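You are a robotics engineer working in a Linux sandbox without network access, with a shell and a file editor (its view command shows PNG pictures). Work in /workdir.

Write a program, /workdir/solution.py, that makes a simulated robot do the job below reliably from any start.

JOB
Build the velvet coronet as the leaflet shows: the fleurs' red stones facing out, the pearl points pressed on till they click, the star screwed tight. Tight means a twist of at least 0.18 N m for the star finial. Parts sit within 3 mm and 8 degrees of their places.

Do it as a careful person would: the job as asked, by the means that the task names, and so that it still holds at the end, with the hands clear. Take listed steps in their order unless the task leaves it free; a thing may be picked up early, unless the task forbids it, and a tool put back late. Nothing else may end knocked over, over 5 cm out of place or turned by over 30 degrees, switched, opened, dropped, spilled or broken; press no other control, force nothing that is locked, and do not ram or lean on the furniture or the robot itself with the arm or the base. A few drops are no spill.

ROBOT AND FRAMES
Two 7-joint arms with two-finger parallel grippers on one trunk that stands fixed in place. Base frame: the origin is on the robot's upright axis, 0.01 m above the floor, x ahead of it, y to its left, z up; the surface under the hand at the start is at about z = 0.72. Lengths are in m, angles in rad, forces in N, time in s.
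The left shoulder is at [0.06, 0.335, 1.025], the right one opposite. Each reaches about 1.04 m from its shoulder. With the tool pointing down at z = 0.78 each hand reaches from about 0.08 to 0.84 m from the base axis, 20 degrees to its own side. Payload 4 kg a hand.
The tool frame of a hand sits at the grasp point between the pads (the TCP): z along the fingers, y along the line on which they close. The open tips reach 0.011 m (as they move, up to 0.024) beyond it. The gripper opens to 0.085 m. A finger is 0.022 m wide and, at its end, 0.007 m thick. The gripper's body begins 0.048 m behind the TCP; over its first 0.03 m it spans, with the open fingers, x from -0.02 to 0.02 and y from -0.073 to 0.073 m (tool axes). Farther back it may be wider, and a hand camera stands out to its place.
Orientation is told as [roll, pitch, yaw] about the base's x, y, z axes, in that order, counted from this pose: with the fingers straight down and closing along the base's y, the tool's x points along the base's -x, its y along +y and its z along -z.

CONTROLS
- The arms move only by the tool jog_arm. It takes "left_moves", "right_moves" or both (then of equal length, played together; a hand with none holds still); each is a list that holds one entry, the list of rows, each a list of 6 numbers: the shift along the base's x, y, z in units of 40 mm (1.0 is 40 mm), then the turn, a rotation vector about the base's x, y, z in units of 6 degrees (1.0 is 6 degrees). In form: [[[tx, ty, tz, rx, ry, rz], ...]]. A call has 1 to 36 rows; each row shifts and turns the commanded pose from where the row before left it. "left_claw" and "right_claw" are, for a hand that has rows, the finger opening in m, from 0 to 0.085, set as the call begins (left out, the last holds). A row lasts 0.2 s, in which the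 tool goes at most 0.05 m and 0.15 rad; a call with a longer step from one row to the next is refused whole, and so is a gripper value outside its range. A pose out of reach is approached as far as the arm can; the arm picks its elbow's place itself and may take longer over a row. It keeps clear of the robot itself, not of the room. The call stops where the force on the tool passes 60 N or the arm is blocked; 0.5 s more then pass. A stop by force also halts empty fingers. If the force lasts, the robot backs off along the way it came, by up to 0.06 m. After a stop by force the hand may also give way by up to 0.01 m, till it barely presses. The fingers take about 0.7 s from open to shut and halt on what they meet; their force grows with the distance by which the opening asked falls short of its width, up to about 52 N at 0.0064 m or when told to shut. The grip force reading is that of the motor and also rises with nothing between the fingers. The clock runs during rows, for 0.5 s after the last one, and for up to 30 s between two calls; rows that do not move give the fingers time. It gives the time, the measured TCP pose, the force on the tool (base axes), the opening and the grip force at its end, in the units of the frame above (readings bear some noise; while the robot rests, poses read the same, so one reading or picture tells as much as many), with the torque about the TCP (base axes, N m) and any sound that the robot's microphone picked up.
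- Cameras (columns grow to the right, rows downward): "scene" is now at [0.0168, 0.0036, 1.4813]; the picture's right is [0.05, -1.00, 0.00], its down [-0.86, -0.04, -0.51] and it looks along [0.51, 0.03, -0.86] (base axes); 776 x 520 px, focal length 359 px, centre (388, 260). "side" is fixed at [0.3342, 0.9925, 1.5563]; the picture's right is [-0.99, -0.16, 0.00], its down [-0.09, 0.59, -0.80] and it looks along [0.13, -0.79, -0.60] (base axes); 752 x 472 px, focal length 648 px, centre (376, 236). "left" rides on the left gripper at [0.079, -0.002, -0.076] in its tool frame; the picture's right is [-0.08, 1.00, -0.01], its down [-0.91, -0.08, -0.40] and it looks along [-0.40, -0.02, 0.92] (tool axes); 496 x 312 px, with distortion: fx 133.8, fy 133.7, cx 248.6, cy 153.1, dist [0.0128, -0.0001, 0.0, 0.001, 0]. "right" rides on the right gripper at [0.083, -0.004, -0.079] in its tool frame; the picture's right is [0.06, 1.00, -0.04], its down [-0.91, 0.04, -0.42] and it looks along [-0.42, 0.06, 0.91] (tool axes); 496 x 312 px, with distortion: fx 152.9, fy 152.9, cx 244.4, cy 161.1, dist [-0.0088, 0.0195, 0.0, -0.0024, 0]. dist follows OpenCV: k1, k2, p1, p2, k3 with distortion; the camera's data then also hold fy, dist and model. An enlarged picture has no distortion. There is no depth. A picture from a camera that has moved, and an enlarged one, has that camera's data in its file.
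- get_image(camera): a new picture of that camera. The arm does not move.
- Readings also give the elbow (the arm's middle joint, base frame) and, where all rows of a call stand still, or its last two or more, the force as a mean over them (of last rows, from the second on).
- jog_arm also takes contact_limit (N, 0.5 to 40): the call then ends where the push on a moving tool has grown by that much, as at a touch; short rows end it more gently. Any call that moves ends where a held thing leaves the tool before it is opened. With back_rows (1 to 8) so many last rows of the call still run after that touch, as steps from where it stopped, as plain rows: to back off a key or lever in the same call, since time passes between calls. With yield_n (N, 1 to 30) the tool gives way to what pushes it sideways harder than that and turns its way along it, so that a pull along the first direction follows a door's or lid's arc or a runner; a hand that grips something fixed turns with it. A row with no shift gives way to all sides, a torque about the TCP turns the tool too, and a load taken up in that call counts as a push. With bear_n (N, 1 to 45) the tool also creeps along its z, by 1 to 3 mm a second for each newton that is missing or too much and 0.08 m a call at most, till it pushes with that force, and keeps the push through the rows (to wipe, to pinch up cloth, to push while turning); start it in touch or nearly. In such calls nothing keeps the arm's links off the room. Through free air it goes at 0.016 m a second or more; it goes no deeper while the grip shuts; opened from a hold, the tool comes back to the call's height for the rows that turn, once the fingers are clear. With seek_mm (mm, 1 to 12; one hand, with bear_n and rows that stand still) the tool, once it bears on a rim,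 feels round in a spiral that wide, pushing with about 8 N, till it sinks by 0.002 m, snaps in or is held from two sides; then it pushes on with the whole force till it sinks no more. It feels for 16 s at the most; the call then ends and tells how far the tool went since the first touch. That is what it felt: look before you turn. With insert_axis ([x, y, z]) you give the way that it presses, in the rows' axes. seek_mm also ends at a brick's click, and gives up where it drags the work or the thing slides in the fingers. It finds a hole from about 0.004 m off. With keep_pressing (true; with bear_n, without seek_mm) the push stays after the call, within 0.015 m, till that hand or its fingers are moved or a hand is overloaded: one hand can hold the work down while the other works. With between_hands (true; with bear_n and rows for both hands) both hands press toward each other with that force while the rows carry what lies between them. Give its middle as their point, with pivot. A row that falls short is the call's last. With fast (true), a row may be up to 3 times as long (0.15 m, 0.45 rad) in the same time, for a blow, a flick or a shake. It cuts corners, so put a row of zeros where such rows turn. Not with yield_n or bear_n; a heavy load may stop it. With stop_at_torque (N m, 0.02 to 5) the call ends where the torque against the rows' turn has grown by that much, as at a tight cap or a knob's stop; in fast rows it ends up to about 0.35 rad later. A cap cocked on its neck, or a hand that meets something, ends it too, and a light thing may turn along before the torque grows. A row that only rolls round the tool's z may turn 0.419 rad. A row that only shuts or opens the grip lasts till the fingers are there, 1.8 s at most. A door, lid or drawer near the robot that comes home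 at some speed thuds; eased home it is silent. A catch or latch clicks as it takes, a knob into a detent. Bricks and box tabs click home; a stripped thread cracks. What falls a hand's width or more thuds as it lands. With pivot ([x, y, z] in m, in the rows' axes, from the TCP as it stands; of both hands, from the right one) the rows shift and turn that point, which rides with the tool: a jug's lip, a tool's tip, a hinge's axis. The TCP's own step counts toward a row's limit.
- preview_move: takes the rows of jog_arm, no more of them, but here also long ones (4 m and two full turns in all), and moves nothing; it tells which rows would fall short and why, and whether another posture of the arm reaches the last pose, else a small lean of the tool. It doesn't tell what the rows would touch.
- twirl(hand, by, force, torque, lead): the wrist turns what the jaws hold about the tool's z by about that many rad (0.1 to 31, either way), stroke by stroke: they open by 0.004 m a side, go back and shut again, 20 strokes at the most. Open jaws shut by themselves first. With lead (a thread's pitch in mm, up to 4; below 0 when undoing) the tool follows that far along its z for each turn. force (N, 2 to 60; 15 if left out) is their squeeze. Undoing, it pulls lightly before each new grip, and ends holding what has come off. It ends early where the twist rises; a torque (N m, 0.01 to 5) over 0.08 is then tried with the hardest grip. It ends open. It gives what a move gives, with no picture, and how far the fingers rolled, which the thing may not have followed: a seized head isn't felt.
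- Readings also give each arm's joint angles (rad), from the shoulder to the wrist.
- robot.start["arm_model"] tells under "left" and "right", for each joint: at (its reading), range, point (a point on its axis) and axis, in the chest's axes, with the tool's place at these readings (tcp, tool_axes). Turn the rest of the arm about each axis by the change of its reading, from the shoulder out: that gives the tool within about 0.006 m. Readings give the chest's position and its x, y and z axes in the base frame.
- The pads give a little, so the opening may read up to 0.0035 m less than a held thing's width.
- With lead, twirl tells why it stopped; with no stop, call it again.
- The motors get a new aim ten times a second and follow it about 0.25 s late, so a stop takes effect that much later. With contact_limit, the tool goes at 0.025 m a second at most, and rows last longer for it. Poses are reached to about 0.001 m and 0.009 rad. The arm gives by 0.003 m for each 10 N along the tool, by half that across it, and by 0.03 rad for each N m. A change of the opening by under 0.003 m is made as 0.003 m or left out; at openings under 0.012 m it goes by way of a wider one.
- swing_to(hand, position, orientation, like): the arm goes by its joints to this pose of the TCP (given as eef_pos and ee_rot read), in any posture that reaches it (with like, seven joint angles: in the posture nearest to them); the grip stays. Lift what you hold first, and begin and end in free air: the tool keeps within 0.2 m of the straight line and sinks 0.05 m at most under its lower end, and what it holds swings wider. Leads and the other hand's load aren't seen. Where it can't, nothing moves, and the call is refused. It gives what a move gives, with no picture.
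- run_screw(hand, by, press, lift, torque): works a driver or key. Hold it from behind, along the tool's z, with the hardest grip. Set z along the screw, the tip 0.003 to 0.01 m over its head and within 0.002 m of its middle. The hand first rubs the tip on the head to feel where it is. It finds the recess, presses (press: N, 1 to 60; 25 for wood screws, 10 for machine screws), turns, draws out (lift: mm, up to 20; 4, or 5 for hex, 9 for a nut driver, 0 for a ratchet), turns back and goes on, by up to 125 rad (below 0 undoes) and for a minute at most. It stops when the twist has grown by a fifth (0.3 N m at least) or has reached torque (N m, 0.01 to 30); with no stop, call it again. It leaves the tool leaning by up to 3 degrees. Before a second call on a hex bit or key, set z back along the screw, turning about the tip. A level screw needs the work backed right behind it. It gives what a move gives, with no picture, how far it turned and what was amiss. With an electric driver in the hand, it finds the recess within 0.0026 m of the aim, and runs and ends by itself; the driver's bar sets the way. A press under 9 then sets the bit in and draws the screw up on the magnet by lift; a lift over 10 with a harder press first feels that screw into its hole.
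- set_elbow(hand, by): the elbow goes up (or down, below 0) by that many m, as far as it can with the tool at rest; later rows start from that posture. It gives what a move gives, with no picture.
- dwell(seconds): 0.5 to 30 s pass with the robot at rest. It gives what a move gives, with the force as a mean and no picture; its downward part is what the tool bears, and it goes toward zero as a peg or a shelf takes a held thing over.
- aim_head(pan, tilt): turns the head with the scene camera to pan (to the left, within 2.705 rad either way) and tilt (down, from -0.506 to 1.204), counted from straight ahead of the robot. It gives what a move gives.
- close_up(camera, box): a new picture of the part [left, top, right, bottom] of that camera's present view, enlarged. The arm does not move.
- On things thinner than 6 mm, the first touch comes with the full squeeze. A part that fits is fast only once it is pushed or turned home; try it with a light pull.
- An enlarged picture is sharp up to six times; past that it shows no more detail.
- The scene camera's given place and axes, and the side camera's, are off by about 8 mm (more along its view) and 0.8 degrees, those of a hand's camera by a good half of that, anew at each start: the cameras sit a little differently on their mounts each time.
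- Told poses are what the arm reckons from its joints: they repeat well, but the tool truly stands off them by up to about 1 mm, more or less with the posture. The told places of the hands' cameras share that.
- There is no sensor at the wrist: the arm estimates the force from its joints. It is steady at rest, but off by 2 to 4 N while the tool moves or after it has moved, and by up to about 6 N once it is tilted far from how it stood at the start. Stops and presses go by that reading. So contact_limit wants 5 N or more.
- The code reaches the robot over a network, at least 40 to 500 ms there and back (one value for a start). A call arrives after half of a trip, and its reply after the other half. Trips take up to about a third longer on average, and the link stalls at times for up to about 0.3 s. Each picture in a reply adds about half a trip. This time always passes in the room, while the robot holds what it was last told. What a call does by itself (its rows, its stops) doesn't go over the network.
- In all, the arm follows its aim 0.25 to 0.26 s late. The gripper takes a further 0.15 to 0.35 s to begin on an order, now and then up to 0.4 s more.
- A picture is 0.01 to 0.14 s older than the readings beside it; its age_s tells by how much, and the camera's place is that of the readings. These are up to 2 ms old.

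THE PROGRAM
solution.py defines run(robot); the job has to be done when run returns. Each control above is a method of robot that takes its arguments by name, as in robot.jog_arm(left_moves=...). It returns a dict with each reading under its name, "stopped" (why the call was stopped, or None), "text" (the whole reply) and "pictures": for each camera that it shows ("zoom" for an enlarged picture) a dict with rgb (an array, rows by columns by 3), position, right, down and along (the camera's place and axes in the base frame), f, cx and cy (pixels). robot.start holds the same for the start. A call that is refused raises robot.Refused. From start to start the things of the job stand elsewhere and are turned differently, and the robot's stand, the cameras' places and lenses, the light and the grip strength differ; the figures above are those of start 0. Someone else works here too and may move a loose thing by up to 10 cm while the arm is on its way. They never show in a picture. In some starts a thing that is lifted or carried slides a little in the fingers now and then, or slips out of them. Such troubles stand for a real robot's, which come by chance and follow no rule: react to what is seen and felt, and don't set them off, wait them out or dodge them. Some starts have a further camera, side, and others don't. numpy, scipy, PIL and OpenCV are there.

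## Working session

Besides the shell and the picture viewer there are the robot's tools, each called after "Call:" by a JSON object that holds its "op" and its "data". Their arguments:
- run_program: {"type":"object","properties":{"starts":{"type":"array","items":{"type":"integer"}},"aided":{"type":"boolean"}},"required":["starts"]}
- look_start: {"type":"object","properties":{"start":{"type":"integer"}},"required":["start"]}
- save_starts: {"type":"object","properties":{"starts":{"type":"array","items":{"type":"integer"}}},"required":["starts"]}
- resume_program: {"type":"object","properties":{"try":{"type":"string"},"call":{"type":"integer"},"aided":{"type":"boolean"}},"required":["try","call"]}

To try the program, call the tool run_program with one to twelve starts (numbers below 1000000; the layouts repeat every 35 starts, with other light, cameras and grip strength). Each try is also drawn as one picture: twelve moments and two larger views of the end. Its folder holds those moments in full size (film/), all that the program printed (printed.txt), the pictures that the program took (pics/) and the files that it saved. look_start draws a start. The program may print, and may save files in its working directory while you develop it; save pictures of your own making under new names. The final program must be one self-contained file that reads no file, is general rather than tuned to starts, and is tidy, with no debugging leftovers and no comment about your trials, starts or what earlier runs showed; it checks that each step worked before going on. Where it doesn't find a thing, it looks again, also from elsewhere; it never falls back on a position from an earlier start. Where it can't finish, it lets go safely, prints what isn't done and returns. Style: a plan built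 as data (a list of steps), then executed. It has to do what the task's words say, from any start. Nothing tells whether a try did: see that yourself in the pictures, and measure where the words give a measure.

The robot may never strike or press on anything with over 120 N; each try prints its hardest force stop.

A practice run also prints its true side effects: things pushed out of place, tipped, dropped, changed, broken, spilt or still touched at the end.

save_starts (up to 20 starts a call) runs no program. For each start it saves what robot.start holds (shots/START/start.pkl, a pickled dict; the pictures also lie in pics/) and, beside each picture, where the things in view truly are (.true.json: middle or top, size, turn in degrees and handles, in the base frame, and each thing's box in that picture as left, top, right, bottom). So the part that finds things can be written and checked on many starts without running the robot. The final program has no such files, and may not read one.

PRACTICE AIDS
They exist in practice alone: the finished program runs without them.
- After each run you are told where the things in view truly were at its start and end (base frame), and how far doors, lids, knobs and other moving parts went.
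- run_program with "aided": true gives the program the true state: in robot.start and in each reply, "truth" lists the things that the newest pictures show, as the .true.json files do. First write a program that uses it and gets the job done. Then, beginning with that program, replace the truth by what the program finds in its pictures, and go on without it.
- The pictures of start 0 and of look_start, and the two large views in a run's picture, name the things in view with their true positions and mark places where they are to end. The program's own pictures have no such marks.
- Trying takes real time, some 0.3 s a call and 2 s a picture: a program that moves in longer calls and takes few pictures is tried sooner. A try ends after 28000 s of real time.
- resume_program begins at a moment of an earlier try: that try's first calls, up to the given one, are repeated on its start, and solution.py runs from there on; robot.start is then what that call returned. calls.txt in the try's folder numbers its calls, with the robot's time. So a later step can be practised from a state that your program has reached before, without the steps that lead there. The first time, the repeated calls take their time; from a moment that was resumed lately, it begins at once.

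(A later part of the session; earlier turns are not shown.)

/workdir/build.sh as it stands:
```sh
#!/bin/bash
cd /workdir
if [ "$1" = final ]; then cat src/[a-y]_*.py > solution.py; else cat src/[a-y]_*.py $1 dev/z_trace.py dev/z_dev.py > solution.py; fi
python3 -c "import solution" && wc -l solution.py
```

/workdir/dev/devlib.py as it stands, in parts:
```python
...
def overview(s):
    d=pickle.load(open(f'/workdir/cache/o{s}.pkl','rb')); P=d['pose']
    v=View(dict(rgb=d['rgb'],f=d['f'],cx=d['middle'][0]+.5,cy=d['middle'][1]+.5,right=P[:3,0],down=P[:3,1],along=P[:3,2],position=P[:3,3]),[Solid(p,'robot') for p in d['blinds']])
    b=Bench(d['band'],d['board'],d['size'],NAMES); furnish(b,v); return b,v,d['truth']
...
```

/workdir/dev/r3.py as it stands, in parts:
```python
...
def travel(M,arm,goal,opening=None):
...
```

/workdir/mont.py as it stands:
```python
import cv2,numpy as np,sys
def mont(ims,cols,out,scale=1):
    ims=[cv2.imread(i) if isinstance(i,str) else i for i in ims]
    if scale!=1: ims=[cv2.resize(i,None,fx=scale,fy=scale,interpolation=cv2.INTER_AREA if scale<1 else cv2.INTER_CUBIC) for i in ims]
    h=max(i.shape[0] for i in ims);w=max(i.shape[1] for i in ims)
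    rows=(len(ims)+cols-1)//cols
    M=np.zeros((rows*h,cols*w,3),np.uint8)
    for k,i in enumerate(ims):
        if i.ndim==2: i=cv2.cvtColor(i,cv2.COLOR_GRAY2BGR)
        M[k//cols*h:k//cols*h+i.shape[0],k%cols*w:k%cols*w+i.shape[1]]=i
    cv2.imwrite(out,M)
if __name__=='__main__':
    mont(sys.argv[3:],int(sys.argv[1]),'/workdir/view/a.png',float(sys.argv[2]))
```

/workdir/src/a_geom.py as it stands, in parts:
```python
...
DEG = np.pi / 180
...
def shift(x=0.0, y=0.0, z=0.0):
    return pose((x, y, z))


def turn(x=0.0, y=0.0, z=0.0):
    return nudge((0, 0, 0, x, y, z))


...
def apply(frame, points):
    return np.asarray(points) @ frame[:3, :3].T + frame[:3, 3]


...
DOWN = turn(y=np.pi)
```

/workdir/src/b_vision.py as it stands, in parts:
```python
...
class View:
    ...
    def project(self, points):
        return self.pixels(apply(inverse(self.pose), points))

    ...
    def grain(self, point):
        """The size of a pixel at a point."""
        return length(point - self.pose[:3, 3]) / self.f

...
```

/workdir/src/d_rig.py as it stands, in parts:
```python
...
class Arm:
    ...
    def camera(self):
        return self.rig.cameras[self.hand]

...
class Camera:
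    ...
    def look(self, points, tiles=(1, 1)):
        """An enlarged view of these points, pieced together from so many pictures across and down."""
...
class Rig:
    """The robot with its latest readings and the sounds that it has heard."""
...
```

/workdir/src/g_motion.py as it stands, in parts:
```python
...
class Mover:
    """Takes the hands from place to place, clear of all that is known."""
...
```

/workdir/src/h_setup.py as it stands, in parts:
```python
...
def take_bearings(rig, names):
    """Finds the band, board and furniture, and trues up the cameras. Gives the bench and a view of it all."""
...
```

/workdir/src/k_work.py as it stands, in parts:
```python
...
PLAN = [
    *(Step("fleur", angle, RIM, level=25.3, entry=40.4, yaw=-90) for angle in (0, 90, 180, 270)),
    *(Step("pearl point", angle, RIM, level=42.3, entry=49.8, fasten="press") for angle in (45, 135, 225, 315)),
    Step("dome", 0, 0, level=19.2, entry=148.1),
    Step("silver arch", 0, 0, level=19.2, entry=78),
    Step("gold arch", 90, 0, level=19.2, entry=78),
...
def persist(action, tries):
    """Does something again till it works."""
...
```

View /workdir/view/a.png

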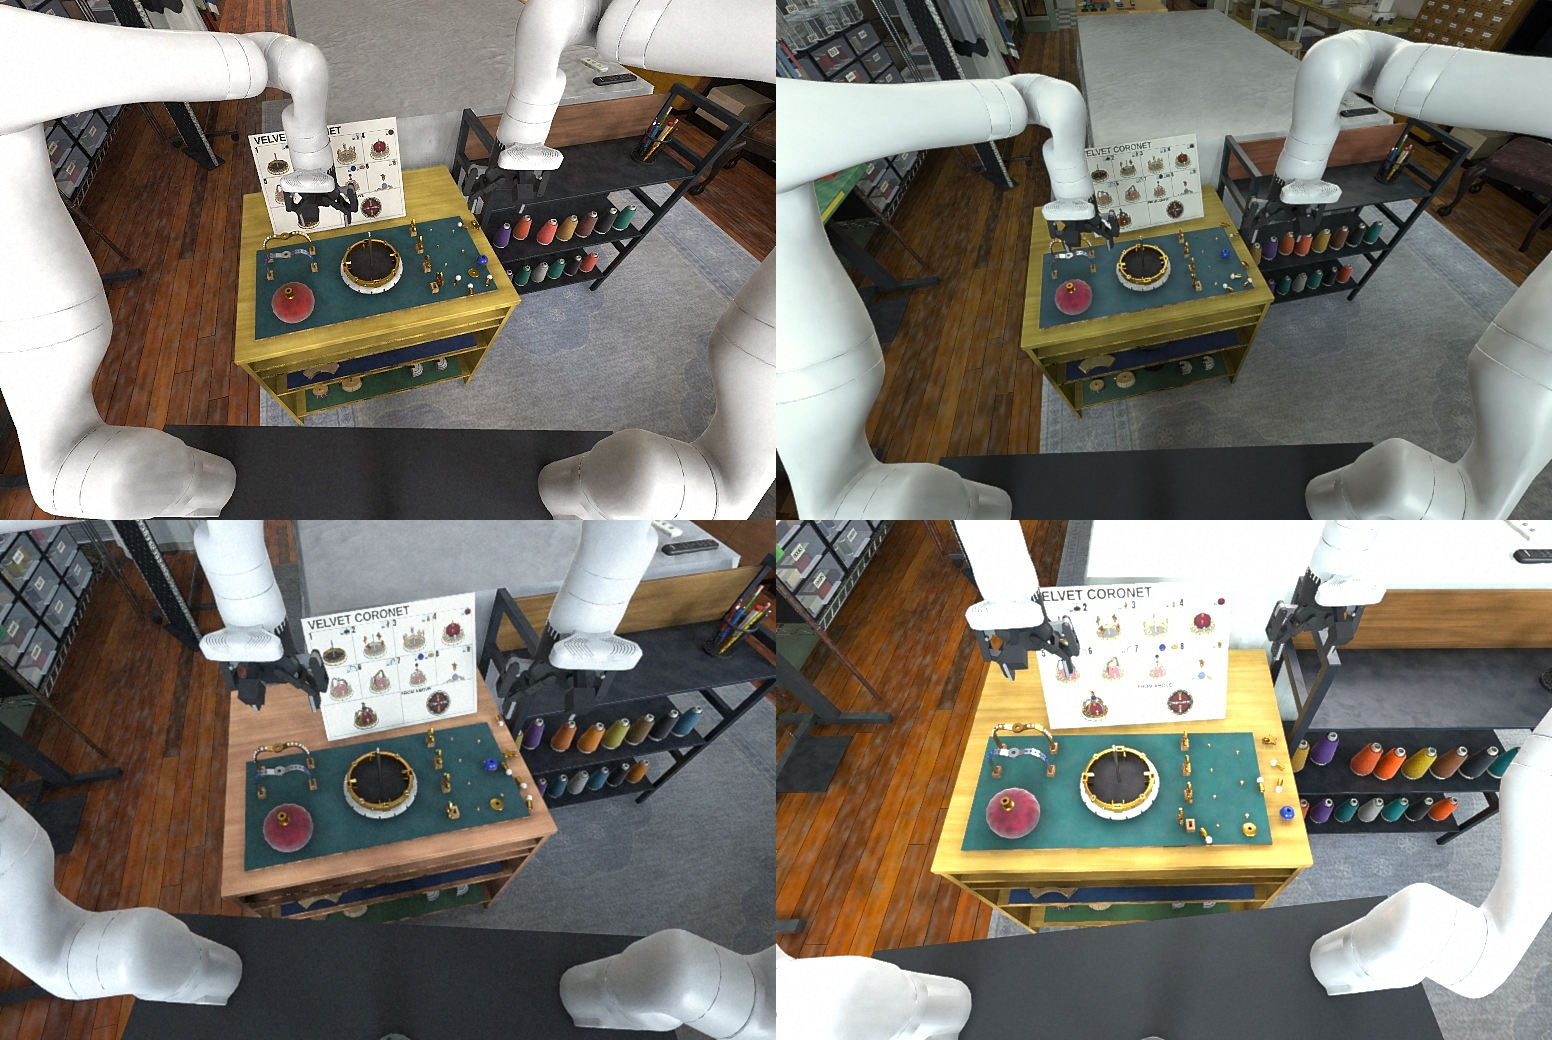

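```bash
cd /workdir && python3 - <<'E'
import json,glob
for s in (4,):
    f=glob.glob(f'shots/{s}/pics/*scene.true.json')[0]
    d=json.load(open(f)); print(d.keys())
    for t in d['things']:
        print(t['name'],end='; ')
E
ls shots/*/pics/*side.png; python3 mont.py 2 1 shots/4/pics/*side.png shots/0/pics/*side.png
```

```text
dict_keys(['time_s', 'things'])
coronet band; velvet dome; silver arch; gold arch; gold fleur; gold fleur; gold fleur; gold fleur; gold collar; blue orb; pearl point; pearl point; pearl point; pearl point; star finial; coronet board; shots/0/pics/000_side.png
shots/1/pics/000_side.png
shots/10/pics/000_side.png
shots/11/pics/000_side.png
shots/12/pics/000_side.png
shots/13/pics/000_side.png
shots/14/pics/000_side.png
shots/15/pics/000_side.png
shots/16/pics/000_side.png
shots/17/pics/000_side.png
shots/18/pics/000_side.png
shots/19/pics/000_side.png
shots/2/pics/000_side.png
shots/3/pics/000_side.png
shots/4/pics/000_side.png
shots/5/pics/000_side.png
shots/6/pics/000_side.png
shots/7/pics/000_side.png
shots/8/pics/000_side.png
shots/9/pics/000_side.png
```

View /workdir/view/a.png

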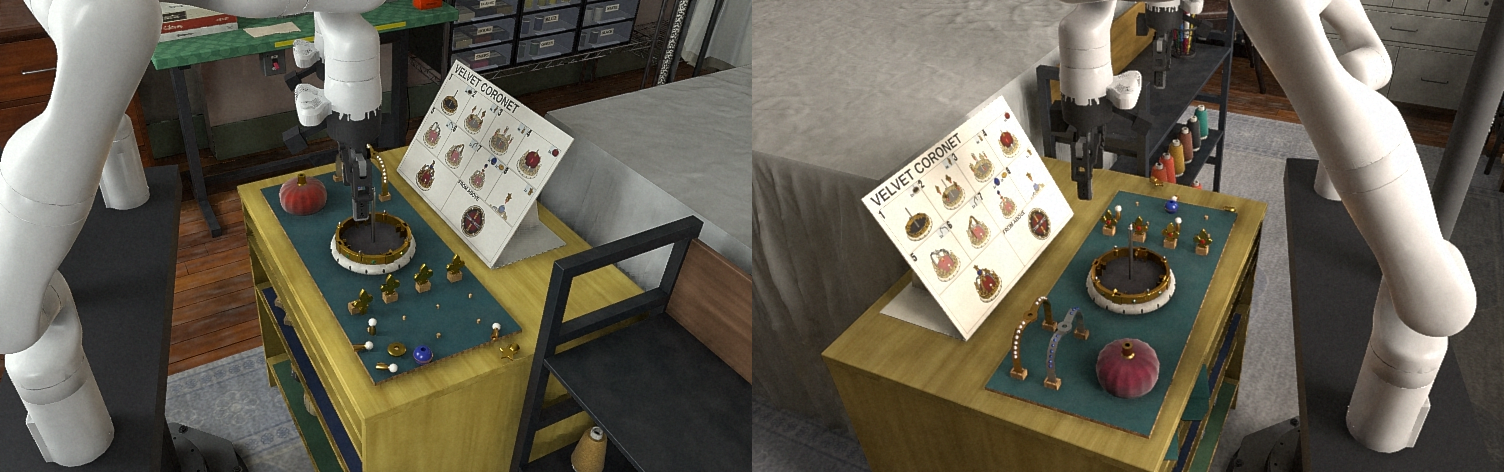

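```bash
cd /workdir && cat src/b_vision.py
```

```text
# ---------------------------------------------------------------- solids and outlines

class Solid:
    """A convex piece of a model, which is a list of these. One that is not edged only hides others."""

    def __init__(self, points, paint, edged=True):
        self.points = np.asarray(points, float)
        self.paint = paint
        self.edged = edged
        self.centre = (self.points.min(0) + self.points.max(0)) / 2
        self.radius = length(self.points - self.centre).max()

    @cached_property
    def planes(self):
        return np.unique(ConvexHull(self.points).equations.round(7), axis=0)

    def entry(self, eye, rays):
        """How far each unit ray from the eye goes before it enters the solid."""
        result = np.full(len(rays), np.inf)
        towards = self.centre - eye
        near = np.flatnonzero(towards @ towards - (rays @ towards) ** 2 < self.radius ** 2)
        if len(near):
            slope = rays[near] @ self.planes[:, :3].T + 1e-12
            depth = -(self.planes[:, :3] @ eye + self.planes[:, 3]) / slope
            enter = np.where(slope < 0, depth, -np.inf).max(1)
            leave = np.where(slope > 0, depth, np.inf).min(1)
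            result[near] = np.where((enter < leave) & (enter > 0), enter, np.inf)
        return result

    def rim(self, eye, step):
        """Even steps round the silhouette: the two corners of each and the share between them."""
        rays = self.points - eye
        ahead = unit(self.centre - eye)
        right = unit(np.cross(ahead, (0.36, 0.48, 0.8)))
        flat = rays @ np.c_[right, np.cross(ahead, right)] / (rays @ ahead)[:, None]
        flat *= length(self.centre - eye) / step
        first = cv2.convexHull(flat.astype(np.float32), returnPoints=False)[:, 0]
        second = np.roll(first, -1)
        sides = length(flat[second] - flat[first]) + 1e-9
        ends = np.cumsum(sides)
        count = max(int(ends[-1]), 6)
        along = (np.arange(count) + 0.5) * ends[-1] / count
        side = np.searchsorted(ends, along)
        return first[side], second[side], 1 - (ends[side] - along) / sides[side]


@dataclass
class Outline:
    """Points on the visible edges of a model, with their directions and the paint inside."""
    points: np.ndarray
    tangents: np.ndarray
    paints: np.ndarray

    def part(self, keep):
        return Outline(self.points[keep], self.tangents[keep], self.paints[keep])


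def outline(model, eye, step):
    """The edges between different paints, seen from an eye in the model's frame."""
    points, tangents, owners = [], [], []
    for index, solid in enumerate(model):
        if not solid.edged:
            continue
        first, second, share = solid.rim(eye, step)
        side = solid.points[second] - solid.points[first]
        points.append(solid.points[first] + side * share[:, None])
        tangents.append(unit(side))
        owners.append(np.full(len(share), index))
    points, tangents, owners = map(np.concatenate, (points, tangents, owners))
    paints = np.array([solid.paint for solid in model])[owners]
    beside = points + 0.15 * MM * unit(np.cross(tangents, points - eye))
    rays, depth = unit(beside - eye), length(beside - eye)
    seen = np.ones(len(points), bool)
    for index, solid in enumerate(model):
        test = np.flatnonzero(seen & (owners != index))
        limit = np.where(paints[test] == solid.paint, np.inf, depth[test])
        seen[test] = solid.entry(eye, rays[test]) >= limit
    return Outline(points, tangents, paints).part(seen)


# ---------------------------------------------------------------- pictures

def goldenness(rgb):
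    r, g, b = np.moveaxis(rgb + 6, -1, 0)
    return np.maximum(ramp(np.minimum(r, 1.3 * g) / b, 1.05, 1.6), 0.6 * ramp(np.minimum(r, g), 235, 255))


def likeness(paint, colours):
    """How well a view's colours match a paint, from 0 to 1."""
    r, g, b = np.moveaxis(colours[..., :3] + 6, -1, 0)
    low, high = np.minimum(np.minimum(r, g), b), np.maximum(np.maximum(r, g), b)
    if paint == "gold":
        return colours[..., 3]
    if paint in ("white", "fur"):
        return ramp(low / high, 0.55, 0.72) * ramp(low, 50, 100)
    if paint == "steel":
        return ramp(low / high, 0.5, 0.75)
    if paint == "blue":
        return ramp(b / np.maximum(r, g), 1.25, 1.6)
    if paint == "red":
        return ramp(r / g, 1.7, 2.4) * ramp(b / g, 0.45, 0.7)
    if paint == "velvet":
        return ramp(r / g, 1.0, 1.3) * ramp(b / g, 0.7, 0.85)
    if paint == "felt":
        return ramp(np.minimum(g, 1.15 * b) / r, 1.1, 1.25) * ramp(b / g, 1.6, 1.4)
    return np.ones(r.shape, np.float32)


def contrast(change, level):
    """Strength of a colour change; a change of hue counts more than one of shade."""
    relative = change / (level + 0.5 * level.mean(-1, keepdims=True) + 20)
    return 2 * relative - relative.mean(-1, keepdims=True)


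def hue_change(tones):
    return length(tones - 0.8 * tones.mean(-1, keepdims=True))


def pieced(pictures):
    """Joins equally enlarged pictures that a camera took from one place, and evens out their exposure."""
    middles = np.array([(picture["cx"], picture["cy"]) for picture in pictures])
    middle = middles.max(0)
    shape = pictures[0]["rgb"].shape[:2]
    size = tuple(int(side) for side in np.ptp(middles, axis=0) + shape[::-1])
    weight = np.outer(*(np.minimum(np.arange(1, side + 1), np.arange(side, 0, -1)) for side in shape))[..., None]
    total = np.zeros((*size[::-1], 4), np.float32)
    for picture, own in zip(pictures, middles):
        piece = cv2.warpAffine(np.dstack([picture["rgb"] * weight, weight]).astype(np.float32),
                               np.c_[np.eye(2), middle - own], size)
        seam = (total[..., 3] > 0.5) & (piece[..., 3] > 0.5)
        if seam.any():
            before, now = (np.mean(sums[seam, :3] / sums[seam, 3:], 0) + 1 for sums in (total, piece))
            piece[..., :3] *= before / now
        total += piece
    return {**pictures[0], "rgb": total[..., :3] / (total[..., 3:] + 1e-6), "cx": middle[0], "cy": middle[1]}


class View:
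    """A picture with its camera's pose, and the solids (in the base frame) that may hide things.

    Its colours have four channels: red, green, blue and goldenness.
    """

    def __init__(self, picture, blinds=()):
        rgb = np.asarray(picture["rgb"], np.float32)
        self.size = np.array(rgb.shape[1::-1])
        self.colours = np.dstack([rgb, goldenness(rgb)])
        self.f = picture["f"]
        self.middle = np.array([picture["cx"], picture["cy"]]) - 0.5
        axes = np.array([picture["right"], picture["down"], picture["along"]]).T
        self.told = pose(picture["position"], Rotation.from_matrix(axes).as_matrix())
        self.pose = self.told
        self.blinds = list(blinds)

    def pixels(self, local):
        return local[..., :2] / np.maximum(local[..., 2:], 1e-3) * self.f + self.middle

    def project(self, points):
        return self.pixels(apply(inverse(self.pose), points))

    def on_level(self, pixels, z):
        """The points at height z that these pixels show."""
        flat = (np.atleast_2d(pixels) - self.middle) / self.f
        rays = np.c_[flat, np.ones(len(flat))] @ self.pose[:3, :3].T
        return self.pose[:3, 3] + rays * ((z - self.pose[2, 3]) / rays[:, 2:])

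    def grain(self, point):
        """The size of a pixel at a point."""
        return length(point - self.pose[:3, 3]) / self.f

    def sample(self, pixels):
        return cv2.remap(self.colours, pixels.astype(np.float32), None, cv2.INTER_LINEAR,
                         borderMode=cv2.BORDER_REPLICATE)

    def against(self, spots):
        """How each pixel's tone differs from that of a ground on which most of these points lie."""
        tones = np.log(cv2.GaussianBlur(self.colours[..., :3], (0, 0), 0.8) + 12)
        ground = np.median(np.log(self.sample(self.project(spots)[None])[0, :, :3] + 12), axis=0)
        step = int(4 * MM / self.grain(spots.mean(0))) + 1
        for width in (0.2, 0.12, 0.08):
            weights = np.exp(-(hue_change(tones[::step, ::step] - ground) / width) ** 2)[..., None] + 1e-9
            sums = cv2.GaussianBlur(np.dstack([tones[::step, ::step] * weights, weights]), (0, 0), 6)
            ground = sums[..., :3] / sums[..., 3:]
        return tones - cv2.resize(ground, self.size)

    def learn_grounds(self, wood, felt, board):
        """Takes account of wood that looks golden and of gold that mirrors the felt, given points on each."""
        on_felt = np.zeros(self.size[::-1], np.uint8)
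        board = board[apply(inverse(self.pose), board)[:, 2] > 0.02]
        on_felt = cv2.fillConvexPoly(on_felt, cv2.convexHull(self.project(board).astype(np.int32)), 1) > 0
        if len(wood) > 60:
            self.colours[..., 3] *= np.maximum(on_felt, ramp(hue_change(self.against(wood)), 0.03, 0.18))
        if len(felt) > 60:
            red, _, blue = np.moveaxis(self.against(felt), -1, 0)
            mirrored = on_felt * ramp(red - blue, 0.1, 0.35) * ramp(blue, 0.1, -0.15)
            self.colours[..., 3] = np.maximum(self.colours[..., 3], 0.85 * mirrored)

    def shows(self, points):
        pixels = self.project(points)
        seen = np.all((pixels > 2) & (pixels < self.size - 3), axis=1)
        eye = self.pose[:3, 3]
        rays, depth = unit(points - eye), length(points - eye)
        for solid in self.blinds:
            seen &= solid.entry(eye, rays) > depth
        return seen


class Edges:
    """The edges that a picture shows along the normals of a model's outline."""

    def __init__(self, model, view, local, reach, spacing=3.0):
        eye = inverse(local)[:3, 3]
        centre = np.mean([solid.centre for solid in model], axis=0)
        self.view = view
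        self.grain = length(eye - centre) / view.f
        whole = outline(model, eye, spacing * self.grain)
        self.line = whole.part(view.shows(apply(view.pose @ local, whole.points)))
        self.share = len(self.line.points) / max(len(whole.points), 1)
        self.origin = view.pixels(apply(local, self.line.points))
        along = unit(view.pixels(apply(local, self.line.points + 1e-5 * self.line.tangents)) - self.origin)
        self.normal = along[:, ::-1] * (1, -1)
        span = int(min(reach / self.grain, 60)) + 6
        steps = np.arange(-span, span + 1.0)
        self.offset = np.zeros((len(along), len(steps) - 6))
        self.quality = self.offset.copy()
        if len(along):
            self.scan(steps, along)

    def scan(self, steps, along):
        lines = self.origin[:, None] + steps[:, None] * self.normal[:, None]
        before, on, after = (self.view.sample(lines + side * along[:, None]) for side in (-1, 0, 1))
        profile = ndimage.gaussian_filter1d((before + on + after) / 3, 0.6, axis=1)
        change = np.gradient(profile[..., :3], axis=1) * 2
        steep = length(change)
        inner, peak, outer = steep[:, 2:-4], steep[:, 3:-3], steep[:, 4:-2]
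        crest = (peak > inner) & (peak >= outer)
        self.offset = steps[3:-3] + np.where(crest, (outer - inner) / (4 * peak - 2 * inner - 2 * outer + 1e-6), 0)
        strength = length(contrast(change, profile[..., :3]))[:, 3:-3]
        square = peak ** 2 / (peak ** 2 + 3 * length((after - before)[:, 3:-3, :3]) ** 2 + 1e-6)
        match = np.ones_like(peak)
        for paint in np.unique(self.line.paints):
            rows = self.line.paints == paint
            like = likeness(paint, profile[rows])
            match[rows] = (0.15 + 0.85 * like[:, :-6]) * (1 - 0.45 * like[:, 6:])
        self.quality = crest * square * match * strength ** 2 / (strength ** 2 + 0.12 ** 2)

    def travel(self, local):
        """How far the outline's points go along their normals with the model at another pose."""
        return ((self.view.pixels(apply(local, self.line.points)) - self.origin) * self.normal).sum(1)

    def pull(self, travel, blur):
        """For each point, the way to the edges near it, and how much that counts."""
        gap = self.offset - travel[:, None]
        weight = self.quality ** 2 * np.exp(-0.5 * (gap / blur) ** 2)
        total = weight.sum(1)
        return (weight * gap).sum(1) / (total + 1e-9), total / (total + 0.1)

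    def support(self, local, blur=1.2):
        gap = self.offset - self.travel(local)[:, None]
        return (self.quality * np.exp(-0.5 * (gap / max(blur, 0.35 * MM / self.grain)) ** 2)).max(1)


@dataclass
class Fit:
    values: np.ndarray
    spread: np.ndarray
    scores: list
    shares: list

    @property
    def score(self):
        return np.dot(self.scores, self.shares) / (np.sum(self.shares) + 1e-9)


def fit(terms, doubt, reach, start=None, spacing=3.0):
    """Finds the values that lay outlines on the edges in pictures.

    A term is a model, a view and a function from the values to the model's pose
    in that camera. doubt is how far each value may be from zero, and reach how
    far the outlines may be off at first.
    """
    doubt = np.asarray(doubt, float)
    values = np.zeros(len(doubt)) if start is None else np.array(start, float)
    probes = np.eye(len(doubt)) * 1e-5
    rounds = max(2, int(np.log2(reach / (0.25 * MM))) + 1)
    for width in reach * 0.5 ** np.arange(rounds):
        linear = []
        for model, view, place in terms:
            edges = Edges(model, view, place(values), 1.3 * width, spacing)
            linear.append((edges, np.stack([edges.travel(place(values + probe)) for probe in probes], 1) / 1e-5))
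        step = np.zeros(len(doubt))
        for share in np.geomspace(0.6, 0.3, 6):
            stiffness, force = np.diag(doubt ** -2), -(values + step) / doubt ** 2
            for edges, slopes in linear:
                blur = max(share * width / edges.grain, 1.0)
                gap, weight = edges.pull(slopes @ step, blur)
                weighted = slopes.T * weight / (1 + 0.1 * blur ** 2)
                stiffness += weighted @ slopes
                force += weighted @ gap
            step += np.linalg.solve(stiffness, force)
        values += step
    supports = [edges.support(place(values)) for (edges, _), (_, _, place) in zip(linear, terms)]
    return Fit(values, np.sqrt(np.diag(np.linalg.inv(stiffness))),
               [support.sum() / max(len(support), 1) for support in supports],
               [edges.share for edges, _ in linear])


def paintwork(model, view, frame):
    """For each of the model's paints in sight, how well the picture's colours match it."""
    eye = apply(inverse(frame), view.pose[:3, 3])
    targets = np.concatenate([solid.centre + share * (solid.points[::len(solid.points) // 12 + 1] - solid.centre)
                              for solid in model for share in (0.4, 0.75)])
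    rays = unit(targets[view.shows(apply(frame, targets))] - eye)
    paints = np.array([solid.paint for solid in model])[np.argmin([solid.entry(eye, rays) for solid in model], 0)]
    if not len(rays):
        return []
    colours = view.sample(view.project(apply(frame, eye + rays))[None])[0]
    return [likeness(paint, colours[paints == paint]).mean()
            for paint in set(paints) - {"hole"} if (paints == paint).sum() >= 5]


class Chart:
    """A view drawn on the x-y plane of a frame, on which outlines are slid about to find things."""
    DIRECTIONS = 16

    def __init__(self, view, frame, low, high, cell):
        self.view, self.frame, self.low, self.cell = view, frame, np.asarray(low, float), cell
        self.eye = apply(inverse(frame), view.pose[:3, 3])
        xs, ys = np.meshgrid(np.arange(low[0], high[0], cell), np.arange(low[1], high[1], cell))
        spots = apply(frame, np.dstack([xs, ys, 0 * xs]))
        blur = max(0.4 * cell / view.grain(spots.mean((0, 1))), 0.3)
        self.colours = cv2.remap(cv2.GaussianBlur(view.colours, (0, 0), blur), view.project(spots).astype(np.float32),
                                 None, cv2.INTER_LINEAR, borderMode=cv2.BORDER_REPLICATE)
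        smooth = cv2.GaussianBlur(self.colours[..., :3], (0, 0), 0.7)
        dx, dy = (contrast(cv2.Sobel(smooth, -1, *order) / 4, smooth) for order in ((1, 0), (0, 1)))
        self.tensor = (dx * dx).sum(2), (dx * dy).sum(2), (dy * dy).sum(2)
        self.open = np.ones(xs.shape, np.uint8)
        self.layers = {}

    def cells(self, points):
        """Where points, given in the chart's frame, appear on it."""
        flat = self.eye[:2] + (points - self.eye)[..., :2] * self.eye[2] / (self.eye[2] - points[..., 2:])
        return np.rint((flat - self.low) / self.cell).astype(np.int32)

    def cover(self, model, frame):
        """Leaves out of the search what a known thing accounts for."""
        for solid in model:
            corners = self.cells(apply(inverse(self.frame) @ frame, solid.points))
            cv2.fillConvexPoly(self.open, cv2.convexHull(corners), 0)
        self.layers = {}

    def openness(self, points):
        columns, rows = np.clip(self.cells(apply(inverse(self.frame), points)), 0, np.flip(self.open.shape) - 1).T
        return self.open[rows, columns].mean()

    def layer(self, paint):
        """For each outward direction, how strongly the paint has such an edge near each cell."""
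        if paint not in self.layers:
            xx, xy, yy = self.tensor
            like = likeness(paint, self.colours) * self.open
            self.layers[paint] = np.zeros((self.DIRECTIONS, *like.shape), np.uint8)
            for index in range(self.DIRECTIONS):
                x, y = (float(part) for part in turn(z=2 * np.pi * index / self.DIRECTIONS)[:2, 0])
                across = x * x * xx + 2 * x * y * xy + y * y * yy
                edge = across ** 2 / ((across + 0.12 ** 2) * (3 * (xx + yy) - 2 * across + 1e-6))
                inside, outside = (np.roll(like, (round(way * y), round(way * x)), (0, 1)) for way in (2, -2))
                match = (0.1 * self.open + 0.9 * inside) * (1 - 0.45 * outside)
                spread = (85 * edge * match).astype(np.uint8)
                for shape in (cv2.MORPH_RECT, cv2.MORPH_CROSS, cv2.MORPH_RECT):
                    spread = cv2.dilate(spread, cv2.getStructuringElement(shape, (3, 3)))
                    self.layers[paint][index] += spread
        return self.layers[paint]

    def slide(self, line, local, reach, count=1):
        """The best scores and poses of an outline that is slid about the pose local in the chart's frame."""
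        points, tangents = apply(local, line.points), line.tangents @ local[:3, :3].T
        out = np.cross(tangents, points - self.eye)
        directions = np.rint(np.arctan2(out[:, 1], out[:, 0]) * self.DIRECTIONS / (2 * np.pi)).astype(int)
        enlarged = self.eye[2] / (self.eye[2] - points[:, 2].mean())
        half = int(reach * enlarged / self.cell) + 1
        side = 2 * half + 1
        corners = self.cells(points) - half
        within = np.all((corners >= 0) & (corners + side <= self.open.shape[::-1]), axis=1)
        total = np.zeros((side, side), np.uint16)
        for paint in np.unique(line.paints):
            rows = within & (line.paints == paint)
            windows = np.lib.stride_tricks.sliding_window_view(self.layer(paint), (side, side), (1, 2))
            total += windows[directions[rows], corners[rows, 1], corners[rows, 0]].sum(0, dtype=np.uint16)
        found = []
        for _ in range(count):
            _, best, _, spot = cv2.minMaxLoc(total)
            way = (np.array(spot) - half) * self.cell / enlarged
            found.append((best / 255 / len(points), self.frame @ shift(*way) @ local))
            cv2.circle(total, spot, int(12 * MM / self.cell), 0, -1)
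        return found
```

```bash
cd /workdir && cat src/c_models.py
```

```text
# ---------------------------------------------------------------- models, in mm at the nominal size

RIM = 70.94
FELT = (311.8, 141.5)
BOARD_THICKNESS = 8.5
BAND_FLOOR = 19.2
FLEUR_STANDS = [(145, y) for y in (-102, -34, 34, 102)]


def lathe(profile, paint, sides=32):
    """A convex solid of revolution about z from (radius, height) pairs."""
    angles = np.arange(sides) * 2 * np.pi / sides
    return Solid([(r * np.cos(a), r * np.sin(a), z) for r, z in profile for a in angles], paint)


def disc(radius, bottom, top, paint):
    return lathe([(radius, bottom), (radius, top)], paint)


def ball(radius, height, paint, sides=24):
    angles = np.linspace(-1.45, 1.45, sides // 2)
    return lathe(zip(radius * np.cos(angles), height + radius * np.sin(angles)), paint, sides)


def block(xs, ys, zs, paint):
    return Solid(list(itertools.product(xs, ys, zs)), paint)


def placed(frame, model):
    return [Solid(apply(frame, solid.points), solid.paint, solid.edged) for solid in model]


def plain(model):
    return [Solid(solid.points, solid.paint, False) for solid in model]


def scaled(factor):
    return np.diag([factor, factor, factor, 1.0])


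def around(model, count, first=0.0):
    return [solid for i in range(count) for solid in placed(turn(z=first + 2 * np.pi * i / count), model)]


def ring(profile, paint, count=24):
    """A ring with a convex cross-section, as overlapping sectors."""
    sag = np.cos(np.pi / count)
    middle = np.mean([r for r, _ in profile])
    points = [(r * np.cos(a), r * np.sin(a), z)
              for r, z in ((r * 3 / (1 + 2 * sag) if r < middle else r, z) for r, z in profile)
              for a in np.linspace(-np.pi / count, np.pi / count, 4)]
    return around([Solid(points, paint)], count)


def plate(corners, half, paint):
    """A convex plate in the x-z plane."""
    return Solid([(x, y, z) for x, z in corners for y in (-half, half)], paint)


def both_sides(corners):
    return [(side * x, z) for x, z in corners for side in (-1, 1)]


def hole(radius, height):
    return disc(radius, height - 0.02, height + 0.02, "hole")


def band_model():
    guides = [Solid([(x, side * y, z) for x in (54.3, 66) for y, z in ((7.4, 32), (8.1, 32), (10.9, 37), (11.5, 36.5))],
                    "gold") for side in (-1, 1)]
    walls = [block((54.3, 67), (7.4 * side, 8.1 * side), (19, 32.5), "gold") for side in (-1, 1)]
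    socket = [block((65.1, 76.7), (-9.07, 9.07), (37.4, 40.4), "gold"),
              *guides, *plain([block((65.1, 76.7), (-9.07, 9.07), (19, 38.4), "gold"), *walls])]
    pin = [disc(6.07, 40.8, 42, "gold"), *plain([disc(4.7, 19, 41, "gold")]),
           lathe([(2.25, 42), (2.25, 48.6), (1.25, 49.8)], "steel", 16)]
    return [*ring([(67.77, 39.65), (68.25, 40), (74.3, 40), (74.77, 39.65), (71.3, 39)], "gold"),
            *plain(ring([(68.5, 15), (68.5, 39.6), (73, 39.6), (73, 15)], "gold")),
            lathe([(81.1, 3.2), (83.3, 5), (84.7, 7.9), (85.1, 10.7), (84.7, 13.4), (83.7, 15.8)], "fur", 96),
            *around(socket, 4), *around(placed(shift(RIM), pin), 4, np.pi / 4),
            lathe([(3.74, 19), (3.74, 139.3), (2.8, 140.3)], "steel"),
            lathe([(2.8, 139.3), (2.8, 147.1), (1.8, 148.1)], "steel")]


def felt_model():
    return [block((-FELT[0], FELT[0]), (-FELT[1], FELT[1]), (-0.3, 0), "felt")]


def stands_model():
    """The wooden stands and pegs on the board."""
    stands = FLEUR_STANDS + list(itertools.product((-271, -153), (38, 99)))
    pegs = [(203, y) for _, y in FLEUR_STANDS] + [(265, y) for y in (-80, 0, 80)]
    return ([block((x - 7.5, x + 7.5), (y - 11, y + 11), (0, 15), "wood") for x, y in stands]
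            + [block((x - 2.5, x + 2.5), (y - 2.5, y + 2.5), (0, 7), "wood") for x, y in pegs])


def leaflet_model():
    return [Solid([(x, y + back, z) for x in (-210, 210) for y, z in ((0, 0), (186, 265)) for back in (0, 2)], "white")]


def fleur_model():
    lobe = [(5.57, 34.9), (10.68, 39.88), (15.86, 39.31), (19.25, 33.15), (17.7, 25.68), (12.94, 23.07), (4.47, 26.8),
            (3, 31)]
    stone = [lathe([(6.6, 1.9), (6.2, 3.4)], "gold", 12), lathe([(5.27, 3.4), (5.27, 4), (3, 6)], "red", 12)]
    return [plate(both_sides([(0, 59.37), (6.28, 51.84), (8.33, 44.2), (6, 35), (4.5, 27)]), 1.9, "gold"),
            plate(both_sides([(4.7, 18), (4.7, 33)]), 1.9, "gold"),
            plate(both_sides([(9.1, 14.4), (9.1, 18), (4.7, 20.8)]), 1.9, "gold"),
            plate(both_sides([(6.2, 0), (6.2, 14.7)]), 1.6, "gold"),
            *around([plate(lobe, 1.9, "gold")], 2),
            *placed(shift(z=30.2) @ turn(x=-np.pi / 2), stone)]


def pearl_model():
    return [ball(6.82, 26.6, "white"), lathe([(5.89, 0), (5.89, 10.3), (2.85, 19.9)], "gold"), hole(3, 0)]


def dome_model():
    return [lathe([(48, 0), (49.64, 5.79), (52.1, 21.9), (47.87, 39.04), (39, 47.96), (20, 52)], "velvet"),
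            disc(8.46, 54, 73.8, "gold"), lathe([(11.06, 54), (8.46, 56.5)], "gold"), hole(4.36, 73.8)]


def arch_model(paint, rise, beads, bead_paint):
    spine = np.array([(59.2, -rise), (59.2, 41.5 - rise), (57.2, 55), (50, 70.9), (37.75, 81.3), (24.8, 81.3),
                      (9, 75.9)]) + (0, rise)
    half = [placed(shift(x), [ball(2.4, z, bead_paint, 12)])[0] for x, z in beads]
    for lower, upper in zip(spine, spine[1:]):
        along = unit(upper - lower)
        out, upper = along[::-1] * (1.85, -1.85), upper + 0.4 * along
        half.append(plate([lower + out, lower - out, upper + out, upper - out], 6.6, paint))
    return [*around(half, 2), disc(11.86, 73.7 + rise, 79.3 + rise, paint), hole(4.4, 73.7 + rise),
            hole(4.4, 79.3 + rise)]


def silver_arch_model():
    beads = [(27.6, 83.4), (36.9, 83.3), (44.5, 78.5), (51.5, 72.5), (55.4, 64.6), (59, 56.4)]
    return arch_model("steel", 0, beads, "blue")


def gold_arch_model():
    beads = [(24.6, 89.4), (34, 89.3), (42.3, 86.4), (49.4, 80.5), (54.7, 73), (58.3, 64.7)]
    return arch_model("gold", 5.7, beads, "white")


def collar_model():
    return [lathe([(9, 0), (15.14, 3), (15.14, 6.6), (9, 9.6)], "gold"), hole(4.26, 0), hole(4.26, 9.6)]


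def orb_model():
    half = [(15.43, 0), (14.54, 5.5), (11.48, 10.5), (8.88, 13.3)]
    return [lathe([(r, 13.3 + side * z) for r, z in half for side in (-1, 1)], "blue"),
            disc(16.09, 11.9, 14.7, "gold"), hole(4.36, 0), hole(4.36, 26.6)]


def star_model():
    point = plate([(0, -2), (0, 16.28), *both_sides([(4.48, 6.17)])], 2.64, "gold")
    return [*(placed(shift(z=20.6) @ turn(y=i * 72 * DEG), [point])[0] for i in range(5)),
            lathe([(7.41, 0), (7.41, 11.7), (5.5, 16)], "gold"), hole(3.2, 0)]
```

```bash
cd /workdir/dev && cat > k1.py <<'E'
from devlib import *
I=[]
for s in map(int,sys.argv[1:]):
    b,v,T=overview(s); im=(255*(np.clip(v.colours[...,:3],0,255)/255)**.6).astype('u1')[...,::-1].copy(); e=b.table_edge
    def line(p,q,c):
        a,d=v.project(apply(b.board.pose,[p,q])); cv2.line(im,tuple(map(int,a)),tuple(map(int,d)),c,1,cv2.LINE_AA)
    line((e,-.2,-.0085),(e,.4,-.0085),(0,255,255))
    for x in (e+.015,e+.05): line((x,.085,-.02),(x,.085,.24),(0,0,255)); line((x,.085,.24),(x,.5,.24),(0,0,255))
    c=v.project(apply(b.board.pose,(e,.12,.1))); n=int(.3/v.grain(b.board.position))
    I.append(cv2.resize(cv2.getRectSubPix(im,(n,n),tuple(c)),(500,500),interpolation=cv2.INTER_AREA)); cv2.putText(I[-1],'%d e=%.0f'%(s,e*1e3),(2,14),0,.5,(255,255,0))
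mont(I,3,'/workdir/view/a.png')
E
OMP_NUM_THREADS=1 python3 k1.py 0 3 4 6 8 12
```

```text
(no output)
```

View /workdir/view/a.png

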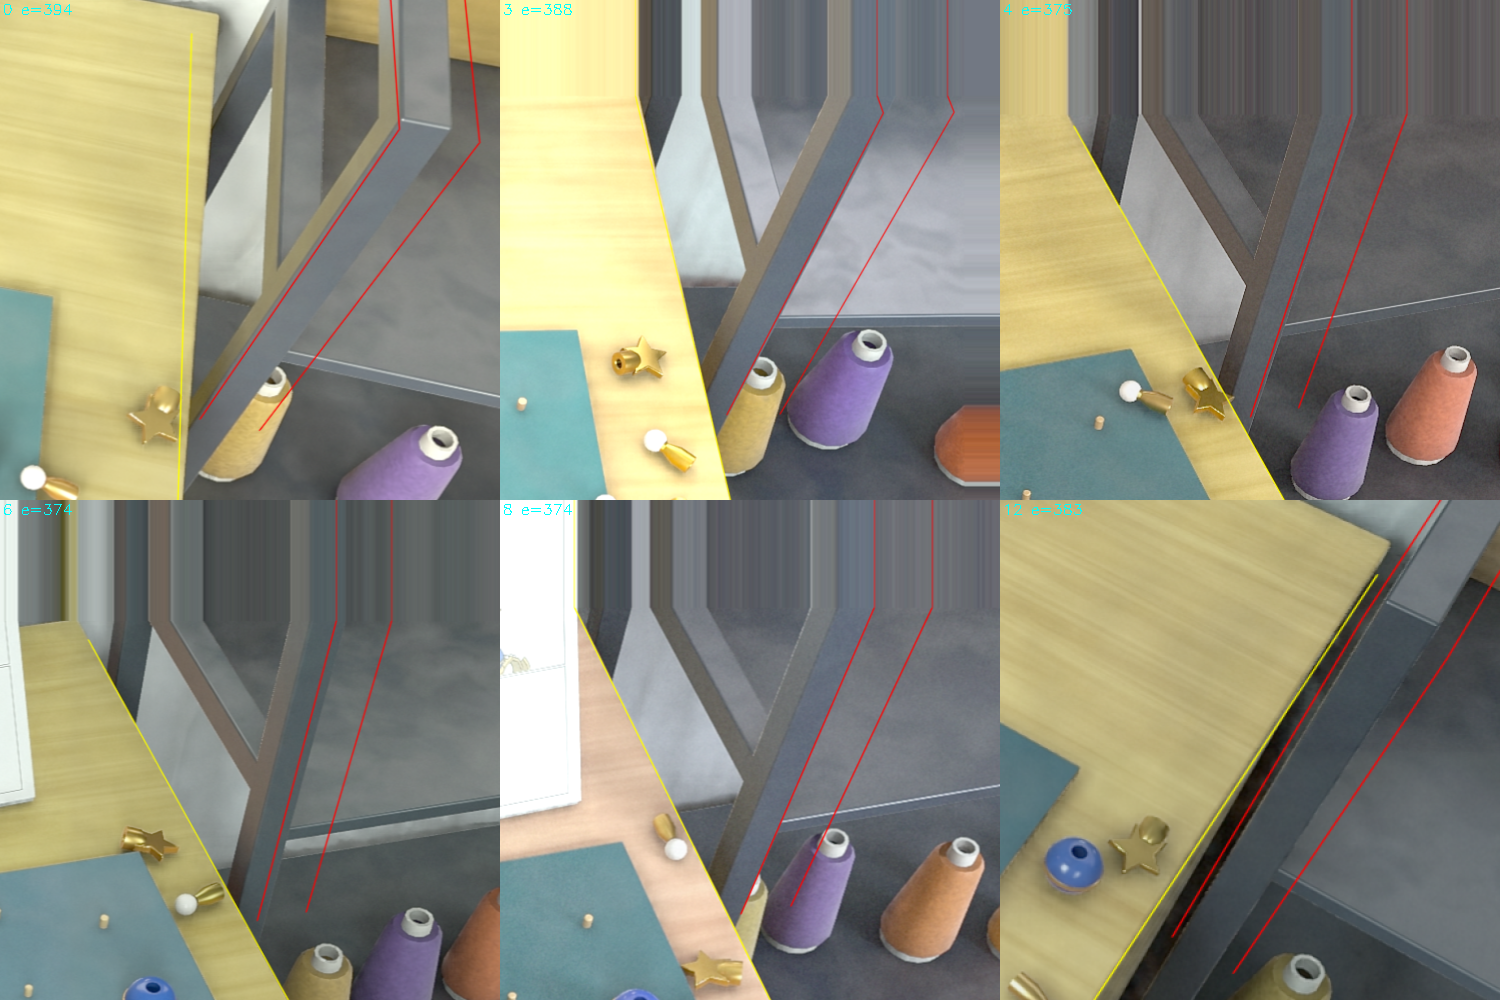

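```bash
cd /workdir && mkdir -p bak && cp -r src bak/src020 && cp dev/z_trace.py bak/z_trace020.py && cat > dev/x_rack.py <<'E'


def run(robot):
    import pickle
    rig = Rig(robot)
    bench, overview = persist(lambda: take_bearings(rig, [step.name for step in PLAN]), 4)
    mover=Mover(rig,bench); e=bench.table_edge; B=bench.board.pose
    pts=apply(B,list(itertools.product((e-.03,e+.08),(0,.45),(-.05,.26))))
    views=[rig.cameras['scene'].look(pts)]
    arm=rig.arms['right']
    for p,yaw in (((.2,-.08,.26),200),((.42,-.16,.3),270),((.18,.1,.36),180)):
        try:
            mover.travel(arm,B@shift(*p)@turn(z=yaw*DEG)@DOWN@turn(y=-.35))
            views.append(arm.camera.look(pts))
        except Trouble as t:
            try:
                mover.travel(arm,B@shift(*p)@turn(z=(yaw-180)*DEG)@DOWN@turn(y=-.3))
                views.append(arm.camera.look(pts))
            except Trouble as t: print(t)
        try:
            mover.travel(arm,B@shift(*p)@turn(z=(yaw-180)*DEG)@DOWN@turn(y=-.2))
            views.append(arm.camera.look(pts))
        except Trouble as t: print(t)
    pickle.dump(dict(B=B,e=e,k=bench.size,V=[dict(rgb=np.clip(v.colours[...,:3],0,255).astype('u1'),f=v.f,middle=v.middle,pose=v.pose) for v in [overview]+views]),open('rack.pkl','wb'))
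E
python3 - <<'E'
s=open('/workdir/dev/x_rack.py').read()
a=s.index("        try:\n            mover.travel(arm,B@shift(*p)@turn(z=yaw*DEG)"); b=s.index("        try:\n            mover.travel(arm,B@shift(*p)@turn(z=(yaw-180)*DEG)@DOWN@turn(y=-.2))")
open('/workdir/dev/x_rack.py','w').write(s[:a]+s[b:])
E
./build.sh dev/x_rack.py
```

```text
2290 solution.py
```

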